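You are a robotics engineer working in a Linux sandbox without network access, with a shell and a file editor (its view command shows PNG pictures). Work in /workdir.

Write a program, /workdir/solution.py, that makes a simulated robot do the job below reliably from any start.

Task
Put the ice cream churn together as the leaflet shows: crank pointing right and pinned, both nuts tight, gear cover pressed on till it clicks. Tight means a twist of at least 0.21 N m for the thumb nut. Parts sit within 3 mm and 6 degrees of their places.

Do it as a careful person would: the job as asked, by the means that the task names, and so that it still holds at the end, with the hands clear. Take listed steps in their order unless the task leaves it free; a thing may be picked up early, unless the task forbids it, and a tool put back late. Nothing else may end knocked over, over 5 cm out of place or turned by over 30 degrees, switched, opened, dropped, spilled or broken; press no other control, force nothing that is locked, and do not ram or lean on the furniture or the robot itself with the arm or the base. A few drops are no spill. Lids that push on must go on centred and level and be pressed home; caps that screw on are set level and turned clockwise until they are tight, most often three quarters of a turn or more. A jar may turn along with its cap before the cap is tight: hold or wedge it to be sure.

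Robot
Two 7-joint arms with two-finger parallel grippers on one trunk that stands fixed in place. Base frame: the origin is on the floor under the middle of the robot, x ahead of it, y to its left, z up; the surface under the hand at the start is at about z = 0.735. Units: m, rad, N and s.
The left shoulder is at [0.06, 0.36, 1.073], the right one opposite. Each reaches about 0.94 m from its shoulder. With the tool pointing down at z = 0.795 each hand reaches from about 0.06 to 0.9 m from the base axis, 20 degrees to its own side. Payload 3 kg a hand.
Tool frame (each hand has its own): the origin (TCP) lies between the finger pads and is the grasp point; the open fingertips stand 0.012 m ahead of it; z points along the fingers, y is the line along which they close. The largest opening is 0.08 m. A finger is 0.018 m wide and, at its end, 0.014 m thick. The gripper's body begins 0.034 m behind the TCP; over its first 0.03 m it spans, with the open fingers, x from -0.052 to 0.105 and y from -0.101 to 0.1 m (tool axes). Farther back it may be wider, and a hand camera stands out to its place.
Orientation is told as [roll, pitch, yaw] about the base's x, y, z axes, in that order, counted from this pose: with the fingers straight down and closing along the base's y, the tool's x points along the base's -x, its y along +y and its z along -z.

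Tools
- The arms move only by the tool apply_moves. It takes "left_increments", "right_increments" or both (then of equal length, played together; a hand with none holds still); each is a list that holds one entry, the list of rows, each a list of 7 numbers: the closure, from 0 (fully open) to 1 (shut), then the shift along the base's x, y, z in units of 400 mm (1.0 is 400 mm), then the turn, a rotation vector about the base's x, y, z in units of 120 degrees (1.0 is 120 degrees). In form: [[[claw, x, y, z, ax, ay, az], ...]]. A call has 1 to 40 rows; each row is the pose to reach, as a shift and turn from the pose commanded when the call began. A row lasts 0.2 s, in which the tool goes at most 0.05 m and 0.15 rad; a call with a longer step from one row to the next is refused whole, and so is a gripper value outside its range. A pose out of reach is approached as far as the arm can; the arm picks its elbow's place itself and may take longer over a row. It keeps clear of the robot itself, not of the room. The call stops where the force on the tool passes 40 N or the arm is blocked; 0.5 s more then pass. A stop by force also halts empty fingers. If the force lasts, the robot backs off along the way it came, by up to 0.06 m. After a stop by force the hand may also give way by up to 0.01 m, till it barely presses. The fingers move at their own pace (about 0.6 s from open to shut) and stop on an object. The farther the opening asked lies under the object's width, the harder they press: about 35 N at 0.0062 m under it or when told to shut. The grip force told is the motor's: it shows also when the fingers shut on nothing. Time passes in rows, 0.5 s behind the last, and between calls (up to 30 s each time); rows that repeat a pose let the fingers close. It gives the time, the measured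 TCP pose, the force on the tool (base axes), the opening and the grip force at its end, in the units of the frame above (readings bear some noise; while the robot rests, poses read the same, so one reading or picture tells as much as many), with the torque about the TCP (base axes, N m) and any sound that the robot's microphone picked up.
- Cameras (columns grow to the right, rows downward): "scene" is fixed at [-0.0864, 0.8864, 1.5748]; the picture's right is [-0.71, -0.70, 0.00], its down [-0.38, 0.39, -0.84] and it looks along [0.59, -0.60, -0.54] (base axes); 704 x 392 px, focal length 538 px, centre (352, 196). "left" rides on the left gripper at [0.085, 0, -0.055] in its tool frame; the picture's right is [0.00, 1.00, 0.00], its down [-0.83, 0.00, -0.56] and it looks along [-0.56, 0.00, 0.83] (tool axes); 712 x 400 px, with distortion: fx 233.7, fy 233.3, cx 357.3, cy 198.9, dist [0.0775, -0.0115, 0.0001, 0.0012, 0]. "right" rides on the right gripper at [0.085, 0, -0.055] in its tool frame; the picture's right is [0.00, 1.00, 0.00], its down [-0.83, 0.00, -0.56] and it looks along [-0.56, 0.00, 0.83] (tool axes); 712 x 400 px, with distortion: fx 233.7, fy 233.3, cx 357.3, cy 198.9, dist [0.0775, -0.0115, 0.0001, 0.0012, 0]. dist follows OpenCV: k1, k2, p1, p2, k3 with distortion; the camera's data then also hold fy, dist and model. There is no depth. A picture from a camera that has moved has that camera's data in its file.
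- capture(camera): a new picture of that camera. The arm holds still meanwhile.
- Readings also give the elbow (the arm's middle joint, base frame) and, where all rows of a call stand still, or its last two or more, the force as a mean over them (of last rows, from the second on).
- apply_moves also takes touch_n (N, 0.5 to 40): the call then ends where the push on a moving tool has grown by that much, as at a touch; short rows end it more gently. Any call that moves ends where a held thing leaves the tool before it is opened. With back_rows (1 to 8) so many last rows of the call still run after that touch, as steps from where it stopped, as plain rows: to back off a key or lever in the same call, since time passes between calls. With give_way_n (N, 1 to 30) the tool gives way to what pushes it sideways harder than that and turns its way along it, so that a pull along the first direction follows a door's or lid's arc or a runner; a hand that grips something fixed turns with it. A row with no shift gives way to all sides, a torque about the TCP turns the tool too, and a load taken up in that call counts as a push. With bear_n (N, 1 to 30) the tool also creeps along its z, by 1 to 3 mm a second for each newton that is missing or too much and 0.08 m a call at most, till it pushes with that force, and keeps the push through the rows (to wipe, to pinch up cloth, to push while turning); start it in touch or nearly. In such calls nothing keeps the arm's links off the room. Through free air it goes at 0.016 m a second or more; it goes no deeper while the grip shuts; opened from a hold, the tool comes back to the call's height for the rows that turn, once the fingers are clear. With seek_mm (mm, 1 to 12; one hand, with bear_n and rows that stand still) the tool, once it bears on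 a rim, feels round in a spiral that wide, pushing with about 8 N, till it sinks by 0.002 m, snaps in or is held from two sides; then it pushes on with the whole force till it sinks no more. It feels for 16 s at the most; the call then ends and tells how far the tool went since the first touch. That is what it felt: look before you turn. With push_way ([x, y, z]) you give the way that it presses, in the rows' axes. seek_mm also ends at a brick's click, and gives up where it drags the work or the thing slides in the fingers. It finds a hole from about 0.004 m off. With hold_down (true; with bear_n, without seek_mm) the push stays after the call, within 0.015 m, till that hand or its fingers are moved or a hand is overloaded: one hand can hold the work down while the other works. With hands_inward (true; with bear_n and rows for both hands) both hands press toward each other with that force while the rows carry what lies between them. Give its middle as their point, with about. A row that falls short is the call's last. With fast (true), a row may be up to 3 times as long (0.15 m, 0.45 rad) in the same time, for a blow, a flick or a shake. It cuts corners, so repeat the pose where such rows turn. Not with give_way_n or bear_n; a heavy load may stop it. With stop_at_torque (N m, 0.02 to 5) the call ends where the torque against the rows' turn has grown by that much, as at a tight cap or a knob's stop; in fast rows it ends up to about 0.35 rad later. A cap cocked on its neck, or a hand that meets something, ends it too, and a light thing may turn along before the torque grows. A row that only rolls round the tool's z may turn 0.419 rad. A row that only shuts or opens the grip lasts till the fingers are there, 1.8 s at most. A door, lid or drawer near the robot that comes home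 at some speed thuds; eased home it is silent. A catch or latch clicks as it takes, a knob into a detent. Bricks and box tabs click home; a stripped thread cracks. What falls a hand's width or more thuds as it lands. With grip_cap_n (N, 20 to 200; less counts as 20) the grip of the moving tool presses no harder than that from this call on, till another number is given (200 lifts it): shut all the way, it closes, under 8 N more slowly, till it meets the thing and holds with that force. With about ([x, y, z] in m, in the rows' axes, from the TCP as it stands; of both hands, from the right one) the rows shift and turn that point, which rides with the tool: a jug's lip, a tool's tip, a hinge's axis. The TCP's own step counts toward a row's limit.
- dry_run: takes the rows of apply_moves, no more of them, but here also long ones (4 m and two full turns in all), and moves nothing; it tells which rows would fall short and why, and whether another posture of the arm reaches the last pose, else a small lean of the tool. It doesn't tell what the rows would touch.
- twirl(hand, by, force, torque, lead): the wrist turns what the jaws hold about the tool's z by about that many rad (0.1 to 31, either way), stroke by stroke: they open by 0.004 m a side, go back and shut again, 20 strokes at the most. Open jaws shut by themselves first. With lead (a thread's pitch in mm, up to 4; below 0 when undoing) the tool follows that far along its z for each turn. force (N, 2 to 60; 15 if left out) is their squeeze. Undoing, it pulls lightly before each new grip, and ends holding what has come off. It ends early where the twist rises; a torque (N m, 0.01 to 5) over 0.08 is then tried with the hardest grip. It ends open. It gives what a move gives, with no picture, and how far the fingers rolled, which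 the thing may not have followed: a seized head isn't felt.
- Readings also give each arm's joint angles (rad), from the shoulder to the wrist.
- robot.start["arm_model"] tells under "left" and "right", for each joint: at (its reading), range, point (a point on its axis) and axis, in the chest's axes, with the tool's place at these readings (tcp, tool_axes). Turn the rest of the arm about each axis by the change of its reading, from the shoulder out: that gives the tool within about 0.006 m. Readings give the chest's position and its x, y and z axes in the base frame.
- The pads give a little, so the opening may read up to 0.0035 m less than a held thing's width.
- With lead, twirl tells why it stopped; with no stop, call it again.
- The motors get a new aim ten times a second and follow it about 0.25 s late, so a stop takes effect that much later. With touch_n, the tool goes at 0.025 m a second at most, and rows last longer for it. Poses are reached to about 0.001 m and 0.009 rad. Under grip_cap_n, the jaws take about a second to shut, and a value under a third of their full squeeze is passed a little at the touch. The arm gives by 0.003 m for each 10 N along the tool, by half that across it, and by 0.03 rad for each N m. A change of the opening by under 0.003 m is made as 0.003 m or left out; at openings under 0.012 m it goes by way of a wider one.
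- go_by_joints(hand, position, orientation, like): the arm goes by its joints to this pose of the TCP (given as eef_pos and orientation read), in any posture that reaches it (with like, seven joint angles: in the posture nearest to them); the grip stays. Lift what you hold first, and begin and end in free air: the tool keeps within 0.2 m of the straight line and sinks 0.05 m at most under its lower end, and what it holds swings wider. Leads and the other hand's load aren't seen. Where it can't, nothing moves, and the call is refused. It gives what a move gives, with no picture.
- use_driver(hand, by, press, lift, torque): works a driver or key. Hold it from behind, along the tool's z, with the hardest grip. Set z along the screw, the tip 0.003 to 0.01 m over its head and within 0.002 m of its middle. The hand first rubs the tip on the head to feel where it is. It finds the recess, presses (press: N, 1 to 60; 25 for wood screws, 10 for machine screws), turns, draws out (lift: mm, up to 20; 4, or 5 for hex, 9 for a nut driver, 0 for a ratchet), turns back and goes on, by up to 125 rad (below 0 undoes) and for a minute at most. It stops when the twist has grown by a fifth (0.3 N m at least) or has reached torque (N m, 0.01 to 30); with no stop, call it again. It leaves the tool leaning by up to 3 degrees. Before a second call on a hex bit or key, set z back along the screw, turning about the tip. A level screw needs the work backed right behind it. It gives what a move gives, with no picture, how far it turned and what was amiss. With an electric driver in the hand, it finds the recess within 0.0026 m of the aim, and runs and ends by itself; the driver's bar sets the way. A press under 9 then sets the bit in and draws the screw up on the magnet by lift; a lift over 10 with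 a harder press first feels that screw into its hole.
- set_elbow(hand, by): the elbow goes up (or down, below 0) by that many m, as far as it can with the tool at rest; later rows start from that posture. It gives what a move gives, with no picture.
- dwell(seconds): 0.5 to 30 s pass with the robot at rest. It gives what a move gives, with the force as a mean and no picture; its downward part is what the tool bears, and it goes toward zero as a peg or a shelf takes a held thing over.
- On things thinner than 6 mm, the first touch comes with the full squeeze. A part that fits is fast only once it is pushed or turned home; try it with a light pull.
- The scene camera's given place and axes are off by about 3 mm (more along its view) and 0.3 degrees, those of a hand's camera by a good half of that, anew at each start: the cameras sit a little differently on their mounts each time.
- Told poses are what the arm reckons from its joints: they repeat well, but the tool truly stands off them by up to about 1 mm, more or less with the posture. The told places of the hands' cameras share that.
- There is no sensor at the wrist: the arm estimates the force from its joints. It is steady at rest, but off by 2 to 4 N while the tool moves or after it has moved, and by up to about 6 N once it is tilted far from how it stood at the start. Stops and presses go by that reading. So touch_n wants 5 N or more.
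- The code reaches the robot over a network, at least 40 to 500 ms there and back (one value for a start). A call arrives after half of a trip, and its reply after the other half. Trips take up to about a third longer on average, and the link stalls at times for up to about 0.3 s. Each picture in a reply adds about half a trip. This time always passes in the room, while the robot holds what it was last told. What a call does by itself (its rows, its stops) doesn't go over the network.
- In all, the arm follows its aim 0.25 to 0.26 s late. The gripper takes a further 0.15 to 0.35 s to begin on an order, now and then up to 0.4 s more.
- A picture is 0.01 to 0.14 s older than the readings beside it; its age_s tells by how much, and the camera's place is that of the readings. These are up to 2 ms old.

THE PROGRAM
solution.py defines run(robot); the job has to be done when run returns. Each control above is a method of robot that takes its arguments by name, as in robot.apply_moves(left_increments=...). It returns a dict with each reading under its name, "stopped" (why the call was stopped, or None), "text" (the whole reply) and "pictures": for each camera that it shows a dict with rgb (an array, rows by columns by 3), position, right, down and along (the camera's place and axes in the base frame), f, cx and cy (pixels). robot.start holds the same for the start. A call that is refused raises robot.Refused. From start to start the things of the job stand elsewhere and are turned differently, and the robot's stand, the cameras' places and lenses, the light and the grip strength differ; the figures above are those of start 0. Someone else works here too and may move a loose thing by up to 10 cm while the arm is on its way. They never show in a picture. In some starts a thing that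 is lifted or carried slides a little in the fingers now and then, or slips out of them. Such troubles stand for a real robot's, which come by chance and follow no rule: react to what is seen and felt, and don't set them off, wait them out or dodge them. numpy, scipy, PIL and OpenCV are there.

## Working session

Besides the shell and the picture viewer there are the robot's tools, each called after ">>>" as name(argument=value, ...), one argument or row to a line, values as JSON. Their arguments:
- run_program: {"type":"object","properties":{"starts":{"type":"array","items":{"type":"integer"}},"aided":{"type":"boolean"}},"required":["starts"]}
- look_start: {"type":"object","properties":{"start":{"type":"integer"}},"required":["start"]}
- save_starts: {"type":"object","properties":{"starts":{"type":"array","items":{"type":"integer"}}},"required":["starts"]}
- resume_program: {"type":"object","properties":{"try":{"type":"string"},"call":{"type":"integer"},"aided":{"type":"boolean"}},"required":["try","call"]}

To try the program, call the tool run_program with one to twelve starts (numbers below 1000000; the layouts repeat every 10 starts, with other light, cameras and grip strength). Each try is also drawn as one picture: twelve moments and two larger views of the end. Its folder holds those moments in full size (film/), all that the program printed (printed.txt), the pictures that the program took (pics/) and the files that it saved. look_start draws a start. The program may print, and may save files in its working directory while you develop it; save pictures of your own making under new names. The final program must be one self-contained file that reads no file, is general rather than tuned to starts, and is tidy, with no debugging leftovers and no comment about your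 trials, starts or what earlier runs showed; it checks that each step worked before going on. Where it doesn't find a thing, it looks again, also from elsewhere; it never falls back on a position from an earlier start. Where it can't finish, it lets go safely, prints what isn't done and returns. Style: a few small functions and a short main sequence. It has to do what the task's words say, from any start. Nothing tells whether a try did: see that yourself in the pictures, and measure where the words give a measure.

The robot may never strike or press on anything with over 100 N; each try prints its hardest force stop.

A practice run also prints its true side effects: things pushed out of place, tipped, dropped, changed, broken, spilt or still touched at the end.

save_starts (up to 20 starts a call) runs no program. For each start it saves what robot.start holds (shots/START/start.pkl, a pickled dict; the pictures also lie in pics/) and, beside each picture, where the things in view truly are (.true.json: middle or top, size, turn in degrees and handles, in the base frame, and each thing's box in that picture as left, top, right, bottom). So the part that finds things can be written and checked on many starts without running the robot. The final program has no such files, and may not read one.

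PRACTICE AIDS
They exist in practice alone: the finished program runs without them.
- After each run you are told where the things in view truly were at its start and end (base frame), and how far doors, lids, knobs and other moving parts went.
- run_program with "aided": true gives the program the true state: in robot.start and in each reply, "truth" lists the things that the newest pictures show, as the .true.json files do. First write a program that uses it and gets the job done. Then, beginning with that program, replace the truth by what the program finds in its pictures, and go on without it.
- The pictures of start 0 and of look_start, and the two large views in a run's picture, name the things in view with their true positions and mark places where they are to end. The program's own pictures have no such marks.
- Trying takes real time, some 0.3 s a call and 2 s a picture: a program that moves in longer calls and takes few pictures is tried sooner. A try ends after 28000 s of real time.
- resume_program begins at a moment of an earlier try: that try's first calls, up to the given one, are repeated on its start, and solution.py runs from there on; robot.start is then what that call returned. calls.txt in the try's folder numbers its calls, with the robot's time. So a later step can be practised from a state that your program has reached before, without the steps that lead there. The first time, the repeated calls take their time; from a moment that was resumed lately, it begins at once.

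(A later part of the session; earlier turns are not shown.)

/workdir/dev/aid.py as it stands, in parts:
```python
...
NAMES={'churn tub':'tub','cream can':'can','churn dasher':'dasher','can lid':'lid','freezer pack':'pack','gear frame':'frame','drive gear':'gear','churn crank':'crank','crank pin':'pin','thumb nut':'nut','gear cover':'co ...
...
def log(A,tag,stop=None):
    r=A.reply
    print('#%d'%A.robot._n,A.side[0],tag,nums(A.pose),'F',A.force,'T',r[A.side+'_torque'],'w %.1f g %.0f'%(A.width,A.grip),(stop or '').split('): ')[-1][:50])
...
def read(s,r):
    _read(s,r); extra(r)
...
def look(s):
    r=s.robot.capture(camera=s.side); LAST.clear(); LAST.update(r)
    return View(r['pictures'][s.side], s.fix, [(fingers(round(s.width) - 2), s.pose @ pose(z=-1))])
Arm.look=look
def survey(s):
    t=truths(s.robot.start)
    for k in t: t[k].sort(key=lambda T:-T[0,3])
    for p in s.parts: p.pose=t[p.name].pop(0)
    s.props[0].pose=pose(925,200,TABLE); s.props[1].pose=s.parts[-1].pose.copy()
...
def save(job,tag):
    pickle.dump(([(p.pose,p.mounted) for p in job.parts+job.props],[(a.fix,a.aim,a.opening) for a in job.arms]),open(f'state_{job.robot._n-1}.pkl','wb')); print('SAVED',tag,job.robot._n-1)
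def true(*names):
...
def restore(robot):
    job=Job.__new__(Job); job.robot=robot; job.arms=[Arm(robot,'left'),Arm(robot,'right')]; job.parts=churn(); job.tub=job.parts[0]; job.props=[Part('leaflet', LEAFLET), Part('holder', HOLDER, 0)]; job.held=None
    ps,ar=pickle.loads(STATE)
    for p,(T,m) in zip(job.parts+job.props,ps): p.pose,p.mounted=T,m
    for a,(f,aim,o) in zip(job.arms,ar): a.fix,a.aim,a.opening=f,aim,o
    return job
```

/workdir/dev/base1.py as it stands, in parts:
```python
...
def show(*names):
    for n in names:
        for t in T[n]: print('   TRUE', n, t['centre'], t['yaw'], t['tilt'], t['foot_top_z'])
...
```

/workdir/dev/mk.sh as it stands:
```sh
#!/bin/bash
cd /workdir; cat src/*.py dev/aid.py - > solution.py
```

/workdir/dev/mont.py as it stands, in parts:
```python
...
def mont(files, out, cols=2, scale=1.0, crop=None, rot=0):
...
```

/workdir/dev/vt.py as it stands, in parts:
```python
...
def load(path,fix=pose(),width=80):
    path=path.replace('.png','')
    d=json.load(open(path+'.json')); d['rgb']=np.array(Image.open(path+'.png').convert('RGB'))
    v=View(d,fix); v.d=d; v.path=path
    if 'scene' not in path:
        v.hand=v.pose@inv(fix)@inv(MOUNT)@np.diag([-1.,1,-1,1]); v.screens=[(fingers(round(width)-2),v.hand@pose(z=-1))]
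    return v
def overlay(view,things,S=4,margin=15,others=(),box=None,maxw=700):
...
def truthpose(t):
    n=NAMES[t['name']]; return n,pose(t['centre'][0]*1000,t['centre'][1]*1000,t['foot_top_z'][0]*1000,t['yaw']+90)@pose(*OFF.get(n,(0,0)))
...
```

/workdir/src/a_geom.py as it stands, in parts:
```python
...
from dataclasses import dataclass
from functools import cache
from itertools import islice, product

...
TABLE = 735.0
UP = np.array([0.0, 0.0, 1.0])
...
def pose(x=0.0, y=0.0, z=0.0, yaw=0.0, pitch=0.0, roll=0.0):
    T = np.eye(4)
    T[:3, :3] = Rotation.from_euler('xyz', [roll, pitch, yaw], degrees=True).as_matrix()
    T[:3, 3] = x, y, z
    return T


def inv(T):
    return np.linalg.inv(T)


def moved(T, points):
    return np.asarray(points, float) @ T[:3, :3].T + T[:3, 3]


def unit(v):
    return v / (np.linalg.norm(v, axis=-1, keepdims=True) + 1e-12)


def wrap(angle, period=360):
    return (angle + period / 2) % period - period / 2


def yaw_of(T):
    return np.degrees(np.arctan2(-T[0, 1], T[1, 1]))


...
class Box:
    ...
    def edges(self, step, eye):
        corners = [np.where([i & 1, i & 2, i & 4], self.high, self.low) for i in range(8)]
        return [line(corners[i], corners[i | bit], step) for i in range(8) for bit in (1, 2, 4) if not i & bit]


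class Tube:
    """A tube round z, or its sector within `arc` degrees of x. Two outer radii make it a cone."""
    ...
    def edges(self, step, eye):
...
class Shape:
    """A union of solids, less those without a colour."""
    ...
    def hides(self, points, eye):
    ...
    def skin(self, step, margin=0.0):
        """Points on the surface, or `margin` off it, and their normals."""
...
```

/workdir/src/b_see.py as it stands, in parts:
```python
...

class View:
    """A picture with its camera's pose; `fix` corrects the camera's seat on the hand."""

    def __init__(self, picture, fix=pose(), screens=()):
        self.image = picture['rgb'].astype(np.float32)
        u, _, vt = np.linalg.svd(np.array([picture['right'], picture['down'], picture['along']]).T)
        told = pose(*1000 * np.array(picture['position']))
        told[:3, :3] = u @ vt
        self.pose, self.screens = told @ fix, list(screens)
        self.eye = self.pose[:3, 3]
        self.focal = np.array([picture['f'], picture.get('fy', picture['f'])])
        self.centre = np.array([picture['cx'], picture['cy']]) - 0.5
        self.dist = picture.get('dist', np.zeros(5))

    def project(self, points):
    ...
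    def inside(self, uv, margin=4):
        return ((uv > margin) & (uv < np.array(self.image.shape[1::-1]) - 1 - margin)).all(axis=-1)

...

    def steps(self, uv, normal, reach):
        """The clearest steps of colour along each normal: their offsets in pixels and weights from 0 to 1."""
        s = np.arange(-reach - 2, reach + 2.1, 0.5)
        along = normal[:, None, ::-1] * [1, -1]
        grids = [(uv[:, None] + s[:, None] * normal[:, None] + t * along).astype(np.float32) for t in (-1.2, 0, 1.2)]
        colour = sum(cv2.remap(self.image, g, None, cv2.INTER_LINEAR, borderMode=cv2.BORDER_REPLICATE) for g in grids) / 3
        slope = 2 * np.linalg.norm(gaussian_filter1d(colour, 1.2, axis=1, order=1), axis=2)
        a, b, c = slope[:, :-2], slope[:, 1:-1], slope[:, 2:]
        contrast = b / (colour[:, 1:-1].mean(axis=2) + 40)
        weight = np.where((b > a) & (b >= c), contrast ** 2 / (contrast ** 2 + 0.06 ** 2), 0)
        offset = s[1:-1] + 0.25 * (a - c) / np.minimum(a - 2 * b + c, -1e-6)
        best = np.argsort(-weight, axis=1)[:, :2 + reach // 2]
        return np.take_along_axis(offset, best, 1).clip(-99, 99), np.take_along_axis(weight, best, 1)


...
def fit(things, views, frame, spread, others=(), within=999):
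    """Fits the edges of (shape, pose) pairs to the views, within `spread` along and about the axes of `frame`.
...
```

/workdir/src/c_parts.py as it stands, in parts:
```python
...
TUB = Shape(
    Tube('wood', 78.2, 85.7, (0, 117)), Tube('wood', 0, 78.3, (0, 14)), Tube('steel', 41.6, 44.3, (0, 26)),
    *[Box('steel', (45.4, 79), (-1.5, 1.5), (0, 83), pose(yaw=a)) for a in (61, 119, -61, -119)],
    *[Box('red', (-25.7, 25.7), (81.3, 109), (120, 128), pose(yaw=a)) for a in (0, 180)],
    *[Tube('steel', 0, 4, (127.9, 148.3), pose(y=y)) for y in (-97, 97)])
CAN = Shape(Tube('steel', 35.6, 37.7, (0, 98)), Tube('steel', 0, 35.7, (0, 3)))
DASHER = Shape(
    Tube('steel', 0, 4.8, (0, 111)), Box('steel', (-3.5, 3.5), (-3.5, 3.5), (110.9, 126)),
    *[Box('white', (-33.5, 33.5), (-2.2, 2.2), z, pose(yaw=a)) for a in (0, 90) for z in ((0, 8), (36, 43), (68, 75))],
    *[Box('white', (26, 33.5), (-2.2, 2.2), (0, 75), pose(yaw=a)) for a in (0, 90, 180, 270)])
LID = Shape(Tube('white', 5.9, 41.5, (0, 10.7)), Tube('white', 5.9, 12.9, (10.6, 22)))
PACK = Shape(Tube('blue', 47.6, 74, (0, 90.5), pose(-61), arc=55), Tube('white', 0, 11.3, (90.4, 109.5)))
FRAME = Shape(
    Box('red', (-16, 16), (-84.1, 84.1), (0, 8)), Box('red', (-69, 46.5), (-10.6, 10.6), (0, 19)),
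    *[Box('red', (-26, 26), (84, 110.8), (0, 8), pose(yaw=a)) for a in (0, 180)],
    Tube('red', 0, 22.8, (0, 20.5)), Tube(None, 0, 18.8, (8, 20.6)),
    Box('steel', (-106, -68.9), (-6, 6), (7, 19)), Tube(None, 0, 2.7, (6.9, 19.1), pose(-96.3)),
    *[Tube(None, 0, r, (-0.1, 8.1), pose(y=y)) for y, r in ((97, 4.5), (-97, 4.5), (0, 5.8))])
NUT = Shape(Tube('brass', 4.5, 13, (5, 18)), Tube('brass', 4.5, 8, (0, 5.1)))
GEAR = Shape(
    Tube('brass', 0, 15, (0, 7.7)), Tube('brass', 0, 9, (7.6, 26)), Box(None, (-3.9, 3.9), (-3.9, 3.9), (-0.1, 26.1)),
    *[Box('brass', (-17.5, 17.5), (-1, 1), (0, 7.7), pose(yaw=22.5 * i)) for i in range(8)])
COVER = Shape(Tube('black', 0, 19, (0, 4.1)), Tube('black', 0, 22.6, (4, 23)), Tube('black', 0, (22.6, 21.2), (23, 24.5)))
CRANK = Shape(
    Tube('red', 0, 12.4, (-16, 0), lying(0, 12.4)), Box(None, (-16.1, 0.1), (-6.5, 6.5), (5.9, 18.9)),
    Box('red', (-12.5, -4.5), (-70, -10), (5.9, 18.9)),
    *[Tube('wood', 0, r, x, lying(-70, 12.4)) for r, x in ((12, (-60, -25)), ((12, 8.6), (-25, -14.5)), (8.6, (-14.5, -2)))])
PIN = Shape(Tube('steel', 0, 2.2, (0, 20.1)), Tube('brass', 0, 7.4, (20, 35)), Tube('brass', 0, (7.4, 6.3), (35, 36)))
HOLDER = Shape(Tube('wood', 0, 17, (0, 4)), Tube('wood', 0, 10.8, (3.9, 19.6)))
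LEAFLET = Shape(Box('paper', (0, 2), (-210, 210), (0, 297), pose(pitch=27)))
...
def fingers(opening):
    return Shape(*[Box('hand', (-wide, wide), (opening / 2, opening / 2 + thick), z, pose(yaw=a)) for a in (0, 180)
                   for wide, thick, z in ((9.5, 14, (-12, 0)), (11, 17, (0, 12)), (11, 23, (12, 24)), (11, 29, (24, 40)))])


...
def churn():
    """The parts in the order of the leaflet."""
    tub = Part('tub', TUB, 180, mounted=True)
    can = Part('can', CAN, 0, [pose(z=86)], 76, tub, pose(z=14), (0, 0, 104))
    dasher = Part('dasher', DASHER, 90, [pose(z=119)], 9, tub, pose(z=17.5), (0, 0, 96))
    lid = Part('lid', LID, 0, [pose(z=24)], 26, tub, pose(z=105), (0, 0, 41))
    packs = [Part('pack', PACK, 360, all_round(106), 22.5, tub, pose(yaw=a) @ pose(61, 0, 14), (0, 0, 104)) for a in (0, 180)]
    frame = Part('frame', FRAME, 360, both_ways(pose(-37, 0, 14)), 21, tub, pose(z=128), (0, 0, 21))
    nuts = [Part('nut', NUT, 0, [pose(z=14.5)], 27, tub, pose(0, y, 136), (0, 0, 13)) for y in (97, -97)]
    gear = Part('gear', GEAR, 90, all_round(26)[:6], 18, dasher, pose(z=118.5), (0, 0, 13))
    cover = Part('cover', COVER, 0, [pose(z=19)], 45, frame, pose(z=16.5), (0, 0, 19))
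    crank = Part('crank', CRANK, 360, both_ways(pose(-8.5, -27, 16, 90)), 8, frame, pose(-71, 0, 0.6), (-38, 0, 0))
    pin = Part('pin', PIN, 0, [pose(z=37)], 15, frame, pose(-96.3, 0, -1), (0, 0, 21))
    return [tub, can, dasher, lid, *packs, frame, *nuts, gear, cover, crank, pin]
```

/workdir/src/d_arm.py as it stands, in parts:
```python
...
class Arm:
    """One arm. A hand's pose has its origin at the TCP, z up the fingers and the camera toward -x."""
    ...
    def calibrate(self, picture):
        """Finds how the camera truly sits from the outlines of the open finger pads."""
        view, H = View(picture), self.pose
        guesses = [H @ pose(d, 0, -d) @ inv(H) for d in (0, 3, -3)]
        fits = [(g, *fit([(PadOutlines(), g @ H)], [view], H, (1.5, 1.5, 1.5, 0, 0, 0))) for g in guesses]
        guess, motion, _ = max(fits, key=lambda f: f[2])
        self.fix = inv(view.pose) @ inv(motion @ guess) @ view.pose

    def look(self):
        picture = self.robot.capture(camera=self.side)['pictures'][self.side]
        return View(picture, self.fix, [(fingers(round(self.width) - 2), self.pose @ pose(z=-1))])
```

```bash
cd /workdir; python3 - <<'EOF'
import re
s=open('src/b_see.py').read()
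s=s.replace('''class View:
    """A picture with its camera's pose; `fix` corrects the camera's seat on the hand."""

    def __init__(self, picture, fix=pose(), screens=()):
        self.image = picture['rgb'].astype(np.float32)
''','''# Red over green, blue over green and green, as logarithms and relative to the table; then their spreads.
COLOURS = {
    'table': ((0.00, 0.00, -0.15), (0.04, 0.04, 0.6)), 'white': ((0.15, 0.19, 0.1), (0.05, 0.05, 0.4)),
    'cream': ((0.14, 0.10, -0.1), (0.05, 0.05, 0.5)), 'paper': ((0.19, 0.14, 0.2), (0.05, 0.05, 0.4)),
    'steel': ((0.14, 0.17, -0.5), (0.06, 0.06, 0.6)), 'black': ((0.16, 0.19, -1.0), (0.06, 0.06, 0.3)),
    'red': ((1.05, 0.10, -0.8), (0.25, 0.12, 0.8)), 'brown': ((0.45, -0.05, -0.7), (0.12, 0.10, 0.6)),
    'wood': ((0.50, -0.32, -0.7), (0.13, 0.17, 0.7)), 'brass': ((0.30, -0.42, -0.2), (0.10, 0.25, 0.6)),
    'blue': ((-0.40, 0.43, -0.3), (0.12, 0.09, 0.7))}


def tints(rgb):
    red, green, blue = np.moveaxis(np.log(rgb + 8), -1, 0)
    return np.stack([red - green, blue - green, green], -1)


class View:
    """A picture with its camera's pose; `fix` corrects the camera's seat on the hand, `green` is the table's tint."""

    def __init__(self, picture, fix=pose(), green=0, screens=()):
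        self.image, self.green = picture['rgb'].astype(np.float32), green
''')
s=s.replace('''    def steps(self''','''    def pixels(self, points):
        """Rows and columns; what is outside the picture lands on its border."""
        uv = self.project(points).round().astype(int)
        return uv[..., 1].clip(0, self.image.shape[0] - 1), uv[..., 0].clip(0, self.image.shape[1] - 1)

    @cached_property
    def likeness(self):
        """For each of the colours, how like it each pixel is, from 0 to 1."""
        seen = tints(cv2.GaussianBlur(self.image, (0, 0), 0.7)) - self.green
        misfit = np.array([(((seen - mean) / spread) ** 2).sum(axis=-1) for mean, spread in COLOURS.values()])
        return np.exp(0.5 * (misfit.min(axis=0).clip(0, 10) - misfit))

    def open_pixels(self, things):
        """The pixels that show none of the (shape, pose) pairs."""
        covered = np.ones(self.image.shape[:2], np.uint8)
        covered[1:-1, 1:-1] = 0
        for shape, T in [*self.screens, *things]:
            for solid in shape.solids:
                rim = moved(T @ solid.at, np.vstack(solid.edges(8, UP))[:, :3])
                if ((rim - self.eye) @ self.pose[:3, 2] > 30).any():
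                    cv2.fillConvexPoly(covered, cv2.convexHull(self.project(rim).round().astype(np.int32)), 1)
        return cv2.dilate(covered, np.ones((5, 5))) == 0

    def steps(self''')
s+='''

def contrast(shape, poses, views, masks):
    """For each pose, how much better the shape's colours suit the pixels on it than those round it (-1 to 1),
    and how many whole views of it the open pixels come to."""
    points, normals, colours, outside = shape.samples
    points, normals = (np.einsum('kij,nj->kni', poses[:, :3, :3], p) for p in (points, normals))
    points += poses[:, None, :3, 3]
    sums = np.zeros((2, 3, len(poses)))
    for view, mask in zip(views, masks):
        facing = (unit(view.eye - points) * normals).sum(axis=-1)
        weight, at = np.where(outside, np.abs(facing) < 0.35, facing.clip(0)), view.pixels(points)
        shown = weight * mask[at] * (400 / np.linalg.norm(view.eye - poses[:, :3, 3], axis=1).clip(300))[:, None] ** 2
        terms = np.array([shown * view.likeness[(colours, *at)], shown, weight / len(views)])
        sums += [terms[..., ~outside].sum(axis=-1), terms[..., outside].sum(axis=-1)]
    (alike, shown, whole), (alike_round, shown_round, whole_round) = sums
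    return alike / (shown + 0.15 * whole + 1e-6) - alike_round / (shown_round + 0.15 * whole_round + 1e-6), shown / (whole + 1e-6)


def search(shape, rest, views, masks, spots):
    """The likeliest poses near the spots of a shape that lies on the table as `rest` says, the best first."""
    rng = np.random.default_rng(0)
    points, _, colours, outside = shape.samples
    points, main = moved(rest, points[~outside]), np.bincount(colours).argmax()
    points = points[colours[~outside] == main]
    spots = np.c_[spots, np.full(len(spots), TABLE + points[:, 2].mean())]
    shown = [mask[view.pixels(spots)] for view, mask in zip(views, masks)]
    odds = (sum(s * view.likeness[(main, *view.pixels(spots))] for s, view in zip(shown, views)) / (sum(shown) + 0.5)) ** 3 + 1e-9
    tries = np.c_[rng.choice(spots[:, :2], 2500, p=odds / odds.sum()), rng.uniform(0, 2 * np.pi, 2500)]
    x, y = rng.choice(points[:, :2], 2500).T
    tries[:, :2] -= np.c_[x * np.cos(tries[:, 2]) - y * np.sin(tries[:, 2]), x * np.sin(tries[:, 2]) + y * np.cos(tries[:, 2])]
    radius = np.abs(points[:, :2]).max()
    for wobble in (0.3, 0.2, 0.14, 0.1, 0.06, 0.04, 0):
        poses = np.tile(pose(z=TABLE), (len(tries), 1, 1))
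        poses[:, :2, 3], poses[:, :3, :3] = tries[:, :2], Rotation.from_rotvec(tries[:, 2:] * UP).as_matrix()
        poses = poses @ rest
        best = np.argsort(-contrast(shape, poses, views, masks)[0])
        _, first = np.unique(np.round(np.c_[tries[best, :2] / radius * 2, np.cos(tries[best, 2]), np.sin(tries[best, 2])]), axis=0, return_index=True)
        best = best[np.sort(first)[:24]]
        tries = np.vstack([tries[best], *(tries[best] + wobble * rng.normal(size=(20, len(best), 3)) * [radius, radius, 1])])
    return poses[best]
'''
open('src/b_see.py','w').write(s)
s=open('src/a_geom.py').read()
s=s.replace("from functools import cache\n","from functools import cache, cached_property\n")
s+='''
    @cached_property
    def samples(self):
        """Points on the shape and a little off it: their normals, colours and whether they are off. Mirrors give none."""
        step, sets = 0.7 * self.step * (1 + np.ptp(self.high - self.low) // 200), []
        for margin in (0, 1 + 1.5 * step):
            points, normals = self.skin(step, margin)
            names = self.colours(points)
            pick = np.random.default_rng(0).permutation(np.flatnonzero(names != 'mirror'))[:200]
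            sets.append((points[pick], normals[pick], [list(COLOURS).index(n) for n in names[pick]], [margin > 0] * len(pick)))
        return [np.concatenate(x) for x in zip(*sets)]
'''
open('src/a_geom.py','w').write(s)
s=open('src/c_parts.py').read()
s=s.replace("Tube('wood', 0, 78.3, (0, 14)), Tube('steel', 41.6","Tube('wood', 0, 78.3, (0, 14)), Tube('mirror', 41.6").replace("Box('steel', (45.4","Box('mirror', (45.4").replace("Tube('steel', 0, 4, (127.9","Tube('mirror', 0, 4, (127.9")
s=s.replace("CAN = Shape(Tube('steel', 35.6, 37.7, (0, 98)), Tube('steel', 0, 35.7, (0, 3)))","CAN = Shape(Tube('mirror', 37, 37.7, (0, 98)), Tube('steel', 35.6, 37.1, (0, 98)), Tube('steel', 0, 35.7, (0, 3)))")
s=s.replace("Tube('steel', 0, 4.8, (0, 111)), Box('steel', (-3.5","Tube('mirror', 0, 4.8, (0, 111)), Box('mirror', (-3.5").replace("Box('white', (-33.5","Box('cream', (-33.5").replace("Box('white', (26","Box('cream', (26")
s=s.replace("*[Tube('wood', 0, r, x, lying","*[Tube('brown', 0, r, x, lying").replace("PIN = Shape(Tube('steel'","PIN = Shape(Tube('mirror'").replace("HOLDER = Shape(Tube('wood', 0, 17, (0, 4)), Tube('wood'","HOLDER = Shape(Tube('brown', 0, 17, (0, 4)), Tube('brown'")
s=s.replace("pose(z=17.5), (0, 0, 96)","pose(z=18), (0, 0, 96)").replace("pose(z=118.5), (0, 0, 13)","pose(z=118), (0, 0, 13)")
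open('src/c_parts.py','w').write(s)
s=open('src/d_arm.py').read()
s=s.replace('''        self.fix = inv(view.pose) @ inv(motion @ guess) @ view.pose
''','''        self.fix = inv(view.pose) @ inv(motion @ guess) @ view.pose
        table = np.array(list(product(range(540, 900, 6), range(-400, 500, 6), [TABLE])))
        self.green = np.median(tints(view.image[view.pixels(table[view.inside(view.project(table))])]), axis=0) - [0, 0, 0.05]
''').replace("View(picture, self.fix, [(","View(picture, self.fix, self.green, [(")
open('src/d_arm.py','w').write(s)
s=open('dev/aid.py').read()
s=s.replace("s.fix, [(","s.fix, s.green, [(").replace("(a.fix,a.aim,a.opening) for","(a.fix,a.aim,a.opening,a.green) for").replace("(f,aim,o) in zip(job.arms,ar): a.fix,a.aim,a.opening=f,aim,o","(f,aim,o,g) in zip(job.arms,ar): a.fix,a.aim,a.opening,a.green=f,aim,o,g")
open('dev/aid.py','w').write(s)
EOF
cat > dev/sv.py <<'EOF'
exec(open('/workdir/dev/vt.py').read())
class R: pass
def survey_data(n,run='020'):
    out,start=pickle.load(open(f'/workdir/runs/{run}_start{n}/survey.pkl','rb'))
    r=R(); r.start=start; arms={s:Arm(r,s) for s in('left','right')}
    for s in arms: arms[s].calibrate(start['pictures'][s])
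    views=[View(pic,fix,arms[side].green,[(fingers(round(w)-2),H@pose(z=-1))]) for side,H,fix,w,tr,pic in out]
    things={}
    for tr in [start['truth']]+[o[4] for o in out]:
        for t in tr:
            if t['name'] in NAMES: things[(t['name'],tuple(t['centre']))]=truthpose(t)
    return views,list(things.values()),start
SH=dict(tub=TUB,can=CAN,dasher=DASHER,lid=LID,pack=PACK,frame=FRAME,gear=GEAR,crank=CRANK,pin=PIN,nut=NUT,cover=COVER,leaflet=LEAFLET)
PER=dict(tub=180,can=0,dasher=90,lid=0,pack=360,frame=360,gear=90,crank=360,pin=0,nut=0,cover=0,leaflet=360)
EOF
cat > dev/f1.py <<'EOF'
exec(open('/workdir/dev/sv.py').read())
spots=np.array(list(product(range(520,1100,4),range(-480,620,4))))
for n in map(int,sys.argv[1:]):
    views,things,start=survey_data(n); known=[]; t0=time.time(); out=[]
    for name in 'tub leaflet pack pack frame lid can dasher crank cover gear nut nut pin'.split():
        sh=SH[name]; masks=[v.open_pixels(known) for v in views]
        ps=search(sh,pose(),views,masks,spots); c,s=contrast(sh,ps,views,masks); T=ps[0]
        far=[ci for ci,p in zip(c,ps) if np.linalg.norm(p[:2,3]-T[:2,3])>30]+[0]
        m,q=fit([(sh,T)],views,pose(*T[:3,3]),(2,2,0,0,0,4*bool(PER[name])),known); T2=m@T
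        known.append((sh,T2))
        tr=[U for a,U in things if a==name]
        e=''
        if tr:
            U=min(tr,key=lambda U:np.linalg.norm(U[:2,3]-T[:2,3])); e=' '.join('%.1f/%.0f'%(np.linalg.norm(U[:2,3]-X[:2,3]),wrap(yaw_of(U)-yaw_of(X),PER[name]) if PER[name] else 0) for X in(T,T2))
        out.append('%s %.2f(%.2f) q%.2f %s'%(name,c[0],max(far),q,e))
    print(n,'%.0fs'%(time.time()-t0),' | '.join(out))
    mont([overlay(v,known,1,box=(0,0,712,400),maxw=712) for v in views],f'/tmp/f{n}.png',2)
EOF
python3 dev/f1.py 40 43
```

```text
40 24s tub 0.49(0.44) q0.20 25.3/-20 21.6/-19 | leaflet 0.55(0.53) q0.32 225.4/-163 224.7/-156 | pack 0.51(0.48) q0.14 56.5/178 54.6/177 | pack 0.63(0.44) q0.22 29.0/-17 24.5/-15 | frame 0.74(0.48) q0.53 4.7/179 1.2/180 | lid 0.64(0.00) q0.65 1.6/0 1.1/0 | can 0.61(0.60) q0.08 683.5/0 686.7/0 | dasher 0.71(0.52) q0.05 433.1/43 432.7/44 | crank 0.75(0.59) q0.68 1.4/-1 0.9/-0 | cover 0.59(0.00) q0.73 1.0/0 0.6/0 | gear 0.54(0.00) q0.22 220.7/-35 222.4/-39 | nut 0.58(0.56) q0.60 3.8/0 2.2/0 | nut 0.57(0.56) q0.34 149.2/0 151.1/0 | pin 0.69(0.65) q0.24 178.3/0 179.4/0
43 21s tub 0.53(0.52) q0.24 12.9/-34 8.7/-37 | leaflet 0.56(0.53) q0.19 43.4/2 39.9/-2 | pack 0.43(0.41) q0.16 30.1/161 30.2/171 | pack 0.46(0.35) q0.56 9.9/14 0.8/-1 | frame 0.73(0.48) q0.57 7.4/179 1.3/180 | lid 0.66(0.00) q0.51 1.5/0 0.6/0 | can 0.72(0.70) q0.13 673.6/0 677.5/0 | dasher 0.79(0.66) q0.07 434.2/40 433.4/41 | crank 0.81(0.63) q0.63 2.3/1 0.8/-0 | cover 0.70(0.00) q0.81 4.5/0 1.0/0 | gear 0.47(0.46) q0.65 0.7/-25 0.7/-26 | nut 0.58(0.50) q0.55 1.6/0 0.6/0 | nut 0.50(0.00) q0.50 5.7/0 1.3/0 | pin 0.57(0.51) q0.47 298.1/0 296.8/0
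```

```bash
cd /workdir; python3 - <<'EOF'
s=open('src/a_geom.py').read()
s=s[:s.index('\n    @cached_property\n    def samples')]
open('src/a_geom.py','w').write(s)
s=open('src/b_see.py').read()
s=s[:s.index('\n\ndef contrast(')]
s+='''

class Figure:
    """A shape as it lies on the table, tipped by an angle: points on it, and a ring of points round it."""

    def __init__(self, shape, pitch=0, roll=0):
        rng, tip = np.random.default_rng(0), pose(pitch=pitch, roll=roll)
        points, normals = shape.skin(6 if shape.high[2] > 200 else 1.5)
        names, points, normals = shape.colours(points), moved(tip, points), moved(tip, normals)
        self.shape, self.rest = shape, pose(z=-points[:, 2].min()) @ tip
        points[:, 2] += self.rest[2, 3]
        self.height, self.radius = points[:, 2].max(), np.ptp(points[:, :2], axis=0).max() / 2
        ring = rng.uniform(points.min(axis=0) - 9, points.max(axis=0) + 9, (20000, 3)) * [1, 1, 0]
        gap, nearest = cKDTree(points[:, :2]).query(ring[:, :2], distance_upper_bound=9)
        keep = np.flatnonzero(np.abs(gap - 4 - self.radius / 60) < 1.2)[:60]
        self.ring, self.outward = ring[keep], unit((ring[keep] - points[nearest[keep]]) * [1, 1, 0])
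        names = np.where(names != 'mirror', names, np.where(normals[:, 2] > 0.6, 'steel', ''))
        names[normals[:, 2] < -0.9] = ''
        odds = np.array([bool(name) for name in names]) / np.sqrt((names == np.unique(names)[:, None]).sum(axis=1))[np.unique(names, return_inverse=True)[1]]
        pick = rng.choice(len(points), 160, p=odds / odds.sum())
        self.points, self.normals = points[pick], normals[pick]
        self.colours = np.array([list(COLOURS).index(name) for name in names[pick]])
        self.main = np.bincount(self.colours).argmax()

    def score(self, places, views, masks):
        """For rows of x, y and yaw: how well the open pixels suit the figure (1 at best), and how much of it they show."""
        turns, origins = Rotation.from_rotvec(places[:, 2:] * UP, degrees=True).as_matrix(), np.c_[places[:, :2], np.full(len(places), TABLE)]
        points, normals, ring, outward = (p @ turns.transpose(0, 2, 1) for p in (self.points, self.normals, self.ring, self.outward))
        sums = np.zeros((5, len(places)))
        for view, mask in zip(views, masks):
            eye = (view.eye - origins)[:, None]
            facing = (unit(eye - points) * normals).sum(axis=-1).clip(0)
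            facing /= facing.sum(axis=1, keepdims=True) + 1e-6
            behind = ((eye - ring) * outward).sum(axis=-1, keepdims=True) < 0
            on, off = view.pixels(points + origins[:, None]), view.pixels(ring + origins[:, None] + behind * self.height * UP)
            shown, clear = facing * mask[on], mask[off] / len(self.ring)
            terms = [shown * view.likeness[(self.colours, *on)], shown, clear * (view.likeness[0][off] - view.likeness[self.main][off]), clear]
            sums[:4] += np.array([t.sum(axis=1) for t in terms]) * (400 / np.linalg.norm(eye[:, 0], axis=1).clip(400)) ** 2
        alike, shown, apart, clear, _ = sums
        return alike / (shown + 0.2) + 0.5 * (apart / (clear + 0.2) - 1), shown

    def search(self, views, masks, spots):
        """The likeliest places near the spots, the best first."""
        rng, points = np.random.default_rng(0), self.points[self.colours == self.main]
        spots = np.c_[spots, np.full(len(spots), TABLE + points[:, 2].mean())]
        shown = [mask[view.pixels(spots)] for view, mask in zip(views, masks)]
        odds = sum(s * view.likeness[(self.main, *view.pixels(spots))] for s, view in zip(shown, views)) / (sum(shown) + 0.5)
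        yaws = rng.uniform(-180, 180, (3000, 1))
        tries = rng.choice(spots, 3000, p=(odds ** 3 + 1e-9) / (odds ** 3 + 1e-9).sum())
        tries = np.c_[(tries - Rotation.from_rotvec(yaws * UP, degrees=True).apply(rng.choice(points, 3000)))[:, :2], yaws]
        scale = np.array([self.radius, self.radius, 57])
        for wobble in (0.25, 0.18, 0.12, 0.08, 0.05, 0.03, 0):
            tries, best = tries[np.argsort(-self.score(tries, views, masks)[0])], []
            while len(tries) and len(best) < 6 + 100 * wobble:
                best.append(tries[0])
                tries = tries[np.linalg.norm(wrap(tries - tries[0], np.array([9999, 9999, 360])) / scale, axis=1) > 0.5]
            tries = np.vstack([best, *(best + wobble * scale * rng.normal(size=(24, len(best), 3)))])
        return np.array(best)
'''
open('src/b_see.py','w').write(s)
EOF
cat > dev/f1.py <<'EOF'
exec(open('/workdir/dev/sv.py').read())
spots=np.array(list(product(range(520,1100,4),range(-480,620,4))))
FIG={k:Figure(v) for k,v in SH.items()}
for n in map(int,sys.argv[1:]):
    views,things,start=survey_data(n); known=[]; t0=time.time(); out=[]
    for name in 'tub leaflet pack pack frame lid can dasher crank cover gear nut nut pin'.split():
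        sh=SH[name]; F=FIG[name]; masks=[v.open_pixels(known) for v in views]
        ps=F.search(views,masks,spots); c,s=F.score(ps,views,masks); T=pose(*ps[0,:2],TABLE,ps[0,2])
        far=[ci for ci,p in zip(c,ps) if np.linalg.norm(p[:2]-T[:2,3])>30]+[0]
        m,q=fit([(sh,T)],views,pose(*T[:3,3]),(2,2,0,0,0,4*bool(PER[name])),known); T2=m@T
        known.append((sh,T2))
        tr=[U for a,U in things if a==name]
        e=''
        if tr:
            U=min(tr,key=lambda U:np.linalg.norm(U[:2,3]-T[:2,3])); e=' '.join('%.1f/%.0f'%(np.linalg.norm(U[:2,3]-X[:2,3]),wrap(yaw_of(U)-yaw_of(X),PER[name]) if PER[name] else 0) for X in(T,T2))
            e+=' t%.2f'%F.score(np.array([[*U[:2,3],yaw_of(U)]]),views,masks)[0][0]
        out.append('%s %.2f(%.2f) q%.2f %s'%(name,c[0],max(far),q,e))
    print(n,'%.0fs'%(time.time()-t0),' | '.join(out))
    mont([overlay(v,known,1,box=(0,0,712,400),maxw=712) for v in views],f'/tmp/f{n}.png',2)
EOF
python3 dev/f1.py 40 43
```

```text
40 8s tub 0.47(0.00) q0.62 8.5/-0 1.8/-1 t0.41 | leaflet 0.43(0.41) q0.23 100.8/152 106.1/153 t0.28 | pack 0.53(0.51) q0.67 7.1/-8 1.9/-0 t0.46 | pack 0.60(0.46) q0.67 9.1/-7 1.6/0 t0.52 | frame 0.66(0.27) q0.70 1.6/-1 1.0/-0 t0.64 | lid 0.75(0.00) q0.63 1.6/0 1.0/0 t0.72 | can 0.36(0.00) q0.28 18.3/0 10.1/0 t0.19 | dasher 0.62(0.00) q0.67 1.5/-2 1.6/0 t0.48 | crank 0.73(0.38) q0.69 2.1/2 0.9/-0 t0.67 | cover 0.65(0.00) q0.73 4.5/0 0.6/0 t0.61 | gear 0.73(0.71) q0.27 329.7/26 330.6/25 t0.61 | nut 0.80(0.00) q0.65 1.2/0 0.7/0 t0.78 | nut 0.49(0.00) q0.45 333.4/0 327.9/0 t-0.13 | pin 0.47(0.00) q0.60 1.3/0 0.8/0 t0.27
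43 8s tub 0.45(0.00) q0.52 7.3/-4 1.8/-0 t0.45 | leaflet 0.44(0.35) q0.35 39.4/-11 38.0/-1 t0.40 | pack 0.62(0.56) q0.67 1.0/-1 0.3/-0 t0.59 | pack 0.56(0.34) q0.58 5.9/-1 1.0/-1 t0.55 | frame 0.65(0.39) q0.64 3.7/179 1.3/180 t0.56 | lid 0.79(0.00) q0.51 1.4/0 0.7/0 t0.77 | can 0.54(0.00) q0.11 29.2/0 29.7/0 t0.38 | dasher 0.66(0.00) q0.48 1.6/-2 1.1/-1 t0.60 | crank 0.77(0.26) q0.62 5.8/5 1.2/1 t0.71 | cover 0.64(0.00) q0.79 7.4/0 1.1/0 t0.55 | gear 0.84(0.00) q0.65 0.8/43 0.7/42 t0.83 | nut 0.81(0.00) q0.55 1.2/0 0.5/0 t0.77 | nut 0.77(0.00) q0.52 1.5/0 1.0/0 t0.68 | pin 0.57(0.00) q0.60 2.0/0 2.0/0 t0.38
```

```bash
cd /workdir; python3 - <<'EOF'
s=open('src/b_see.py').read()
s=s[:s.index('\n\nclass Figure')]
s+='''

def spin(yaws):
    return Rotation.from_rotvec(yaws[:, None] * UP, degrees=True)


class Figure:
    """A shape as it lies on the table, tipped by two angles: points on it, and a ring of points round it."""
    ways = np.array([pose(yaw=a, pitch=b)[:3, 2] for b in (8, 22, 36, 50, 65) for a in range(0, 360, 30)])

    def __init__(self, shape, pitch=0, roll=0):
        rng, tip = np.random.default_rng(0), pose(pitch=pitch, roll=roll)
        skin, normals = shape.skin(6 if shape is LEAFLET else 1.5)
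        self.shape, self.rest = shape, pose(z=-moved(tip, skin)[:, 2].min()) @ tip
        points, normals, names = moved(self.rest, skin), moved(tip, normals), shape.colours(skin)
        self.height, self.radius = points[:, 2].max(), np.ptp(points[:, :2], axis=0).max() / 2

        ring = rng.uniform(points.min(axis=0) - 9, points.max(axis=0) + 9, (20000, 3)) * [1, 1, 0]
        gap, nearest = cKDTree(points[:, :2]).query(ring[:, :2], distance_upper_bound=9)
        keep = np.flatnonzero(np.abs(gap - 4 - self.radius / 60) < 1.2)[:60]
        self.ring, self.outward = ring[keep], unit((ring[keep] - points[nearest[keep]]) * [1, 1, 0])

        telling = np.where(names == 'mirror', normals[:, 2] > 0.6, normals[:, 2] > -0.9)
        colours = np.array([list(COLOURS).index(name.replace('mirror', 'steel')) for name in names])
        odds = telling * (1 + 2 * normals[:, 2].clip(0)) / np.sqrt(np.bincount(colours, telling)[colours] + 1)
        pick = rng.choice(len(points), 200, p=odds / odds.sum())
        self.points, self.colours, self.main = points[pick], colours[pick], np.bincount(colours, telling).argmax()
        shown = np.array([(normals[pick] @ way).clip(0) * ~shape.hides(skin[pick], 1e3 * way @ tip[:3, :3]) for way in self.ways])
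        shown /= 1 + 2 * normals[pick, 2].clip(0)
        self.shares = shown / (shown.sum(axis=1, keepdims=True) + 0.02 * shown.sum(axis=1).max())

    def at(self, place):
        return pose(*place[:2], TABLE, place[2]) @ self.rest

    def score(self, places, views, masks):
        """For rows of x, y and yaw: how well the open pixels suit the figure (1 at best), and how many views of it they make."""
        turns, origins = spin(places[:, 2]), np.c_[places[:, :2], np.full(len(places), TABLE)]
        points, ring = (origins[:, None] + p @ turns.inv().as_matrix() for p in (self.points, self.ring))
        sums = np.zeros((4, len(places)))
        for view, mask in zip(views, masks):
            eye = turns.inv().apply(view.eye - origins)
            behind = ((eye[:, None] - self.ring) * self.outward).sum(axis=-1, keepdims=True) < 0
            on, off = view.pixels(points), view.pixels(ring + behind * self.height * UP)
            shown = self.shares[((eye - self.points.mean(axis=0)) @ self.ways.T).argmax(axis=1)] * mask[on]
            clear = mask[off] / len(self.ring)
            terms = shown * view.likeness[(self.colours, *on)], shown, clear * (view.likeness[0][off] - view.likeness[self.main][off]), clear
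            sums += np.array([t.sum(axis=1) for t in terms]) * (400 / np.linalg.norm(eye, axis=1).clip(400)) ** 2
        alike, shown, bare, clear = sums
        return alike / (shown + 0.2) + 0.5 * (bare / (clear + 0.2) - 1), shown

    def search(self, views, masks, spots, turn=180):
        """The likeliest places near the spots, the best first."""
        rng, points = np.random.default_rng(0), self.points[self.colours == self.main]
        spots = np.c_[spots, np.full(len(spots), TABLE + points[:, 2].mean())]
        seen = [(mask[view.pixels(spots)], view.likeness[self.main][view.pixels(spots)]) for view, mask in zip(views, masks)]
        odds = (sum(shown * alike for shown, alike in seen) / sum((shown for shown, _ in seen), 0.5)) ** 3 + 1e-9
        yaws = rng.uniform(-turn, turn, 3000)
        tries = rng.choice(spots, 3000, p=odds / odds.sum()) - spin(yaws).apply(rng.choice(points, 3000))
        tries, scale = np.c_[tries[:, :2], yaws], np.array([self.radius, self.radius, 57])
        for wobble in (0.25, 0.18, 0.12, 0.08, 0.05, 0.03, 0):
            tries, best = tries[np.argsort(-self.score(tries, views, masks)[0])], []
            while len(tries) and len(best) < 8 + 100 * wobble:
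                best.append(tries[0])
                tries = tries[np.linalg.norm(wrap(tries - tries[0], np.array([9999, 9999, 360])) / scale, axis=1) > 0.5]
            tries = np.vstack([best, *(best + wobble * scale * rng.normal(size=(24, len(best), 3)))])
        return np.array(best)
'''
open('src/b_see.py','w').write(s)
EOF
cat > dev/f1.py <<'EOF'
exec(open('/workdir/dev/sv.py').read())
spots=np.array(list(product(range(520,1100,4),range(-480,620,4))))
FIG={k:Figure(v) for k,v in SH.items()}
for n in map(int,sys.argv[1:]):
    views,things,start=survey_data(n); known=[]; t0=time.time(); out=[]
    for name in 'tub leaflet pack pack frame lid can dasher crank cover gear nut nut pin'.split():
        sh=SH[name]; F=FIG[name]; masks=[v.open_pixels(known) for v in views]
        ps=F.search(views,masks,spots,45 if name=='leaflet' else 180); c,s=F.score(ps,views,masks); res=[]; done=[]
        for p,ci in zip(ps,c):
            if ci<c[0]-0.25 or any(np.linalg.norm(p[:2]-d[:2])<F.radius/3 and (not PER[name] or abs(wrap(p[2]-d[2],PER[name]))<15) for d in done): continue
            done.append(p); T=F.at(p); sp=1.5+F.radius/25
            m,q=fit([(sh,T)],views,pose(*T[:3,3]),(sp,sp,0,0,0,4*bool(PER[name])),known); T2=m@T
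            c2=F.score(np.array([[*T2[:2,3],yaw_of(T2)]]),views,masks)[0][0]
            res.append((q+c2,q,c2,T,T2))
        res.sort(key=lambda r:-r[0]); _,q,c2,T,T2=res[0]
        other=max([r[0] for r in res if apart(r[4],T2)[0]>8 or (PER[name] and abs(wrap(yaw_of(r[4])-yaw_of(T2),PER[name]))>10)]+[0])
        known.append((sh,T2))
        tr=[U for a,U in things if a==name]
        e=''
        if tr:
            U=min(tr,key=lambda U:np.linalg.norm(U[:2,3]-T[:2,3])); e=' '.join('%.0f/%.0f'%(np.linalg.norm(U[:2,3]-X[:2,3]),wrap(yaw_of(U)-yaw_of(X),PER[name]) if PER[name] else 0) for X in(T2,))
        out.append('%s %.0f+%.0f(%.0f) %s'%(name[:3],100*c2,100*q,100*other,e))
    print(n,'%.0fs'%(time.time()-t0),'|'.join(out))
    mont([overlay(v,known,1,box=(0,0,712,400),maxw=712) for v in views],f'/tmp/f{n}.png',2)
EOF
export OMP_NUM_THREADS=1 OPENBLAS_NUM_THREADS=1; python3 dev/f1.py 40 41 42 43 44 > /tmp/a & python3 dev/f1.py 45 46 47 48 49 >/tmp/b; wait; cat /tmp/a /tmp/b
```

```text
40 10s tub 54+62(75) 2/-1|lea 29+58(57) 3/1|pac 59+67(122) 2/-0|pac 69+66(0) 1/0|fra 66+70(109) 1/-0|lid 75+63(0) 1/0|can 62+68(0) 2/0|das 57+67(65) 2/0|cra 65+69(0) 1/-0|cov 56+73(0) 1/0|gea 66+29(91) 331/-39|nut 78+65(0) 1/0|nut 33+45(0) 327/0|pin 45+60(0) 1/0
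41 9s tub 51+66(86) 1/-0|lea 20+50(59) 87/-0|pac 67+69(131) 0/0|pac 65+66(57) 1/-0|fra 63+76(116) 0/1|lid 76+67(0) 1/0|can 80+59(0) 1/0|das 66+55(0) 1/1|cra 66+75(0) 1/1|cov 38+80(0) 2/0|gea 64+27(89) 419/-21|nut 67+70(0) 0/0|nut 37+48(0) 415/0|pin 41+63(0) 1/0
42 9s tub 54+60(73) 1/0|lea 31+46(65) 823/-82|pac 52+63(109) 1/1|pac 65+65(0) 1/0|fra 66+67(111) 1/0|lid 81+60(0) 1/0|can 64+57(0) 1/0|das 57+60(74) 1/1|cra 74+69(0) 2/0|cov 51+78(0) 3/0|gea 83+62(145) 2/-3|nut 81+65(0) 1/0|nut 76+62(0) 1/0|pin 53+60(0) 1/0
43 15s tub 53+52(64) 2/-0|lea 43+55(58) 6/-0|pac 61+67(121) 0/-0|pac 63+58(61) 1/-1|fra 62+65(124) 1/0|lid 80+51(0) 1/0|can 75+48(0) 1/0|das 66+48(76) 1/-1|cra 72+63(0) 1/-0|cov 50+79(0) 1/0|gea 83+67(149) 1/-3|nut 80+55(0) 0/0|nut 71+52(0) 1/0|pin 46+59(0) 2/0
44 15s tub 59+65(83) 1/0|lea 41+63(72) 5/-0|pac 58+63(114) 1/0|pac 68+69(72) 1/-1|fra 64+72(118) 1/-0|lid 80+67(0) 1/0|can 76+64(0) 1/0|das 64+57(0) 1/-1|cra 64+78(0) 1/0|cov 51+79(0) 1/0|gea 82+63(145) 1/-3|nut 78+69(0) 1/0|nut 77+69(0) 1/0|pin 49+55(0) 2/0
45 10s tub 50+62(82) 0/-0|lea 30+40(53) 203/-1|pac 56+69(117) 1/-0|pac 66+72(80) 0/-0|fra 67+77(138) 1/-0|lid 81+72(0) 1/0|can 63+66(0) 1/0|das 56+67(62) 1/0|cra 62+79(0) 0/-0|cov 49+79(0) 1/0|gea 83+71(154) 0/19|nut 80+70(149) 1/0|nut 79+70(0) 1/0|pin 48+60(0) 2/0
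46 9s tub 52+68(89) 1/0|lea 38+72(56) 3/0|pac 67+66(124) 1/-0|pac 66+66(0) 0/0|fra 65+78(122) 2/-0|lid 81+73(0) 0/0|can 75+67(0) 1/0|das 60+58(68) 1/0|cra 76+71(0) 1/0|cov 47+80(0) 1/0|gea 83+62(142) 1/-3|nut 78+74(149) 1/0|nut 80+68(0) 0/0|pin 43+58(0) 2/0
47 9s tub 51+63(83) 1/0|lea 30+31(61) 69/-1|pac 57+63(115) 1/-1|pac 64+73(0) 0/-0|fra 65+73(114) 1/-0|lid 81+66(0) 2/0|can 70+59(0) 2/0|das 69+48(70) 1/0|cra 70+76(0) 0/-0|cov 47+77(0) 1/0|gea 84+58(139) 1/19|nut 80+67(0) 2/0|nut 77+64(0) 1/0|pin 51+57(0) 1/0
48 17s tub 52+65(80) 0/-0|lea 30+69(48) 3/1|pac 70+64(132) 0/1|pac 69+63(0) 1/-1|fra 63+65(109) 1/0|lid 80+64(0) 0/0|can 63+63(89) 1/0|das 61+53(65) 1/0|cra 70+67(0) 1/1|cov 40+78(0) 1/0|gea 84+56(137) 0/-5|nut 79+71(145) 1/0|nut 79+66(0) 1/0|pin 45+56(0) 1/0
49 15s tub 55+63(84) 1/-0|lea 22+55(69) 772/105|pac 66+59(119) 0/-0|pac 65+63(0) 1/-1|fra 67+75(113) 3/-0|lid 82+64(0) 2/0|can 60+54(0) 1/0|das 50+58(70) 3/-0|cra 76+67(0) 2/1|cov 54+78(0) 0/0|gea 82+64(144) 1/19|nut 80+69(149) 1/0|nut 79+68(0) 1/0|pin 49+61(0) 2/0
```

```bash
cd /workdir; python3 - <<'EOF'
from PIL import Image
a=Image.open('/tmp/f41.png'); b=Image.open('/tmp/f49.png'); c=Image.open('/tmp/f40.png')
W=Image.new('RGB',(1424,1200)); W.paste(a.crop((0,400,1424,800)),(0,0)); W.paste(b.crop((712,0,1424,400)),(0,400)); W.paste(b.crop((712,400,1424,800)),(712,400)); W.paste(c.crop((0,400,1424,800)),(0,800)); W.save('/tmp/m.png')
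EOF
```

```text
(no output)
```

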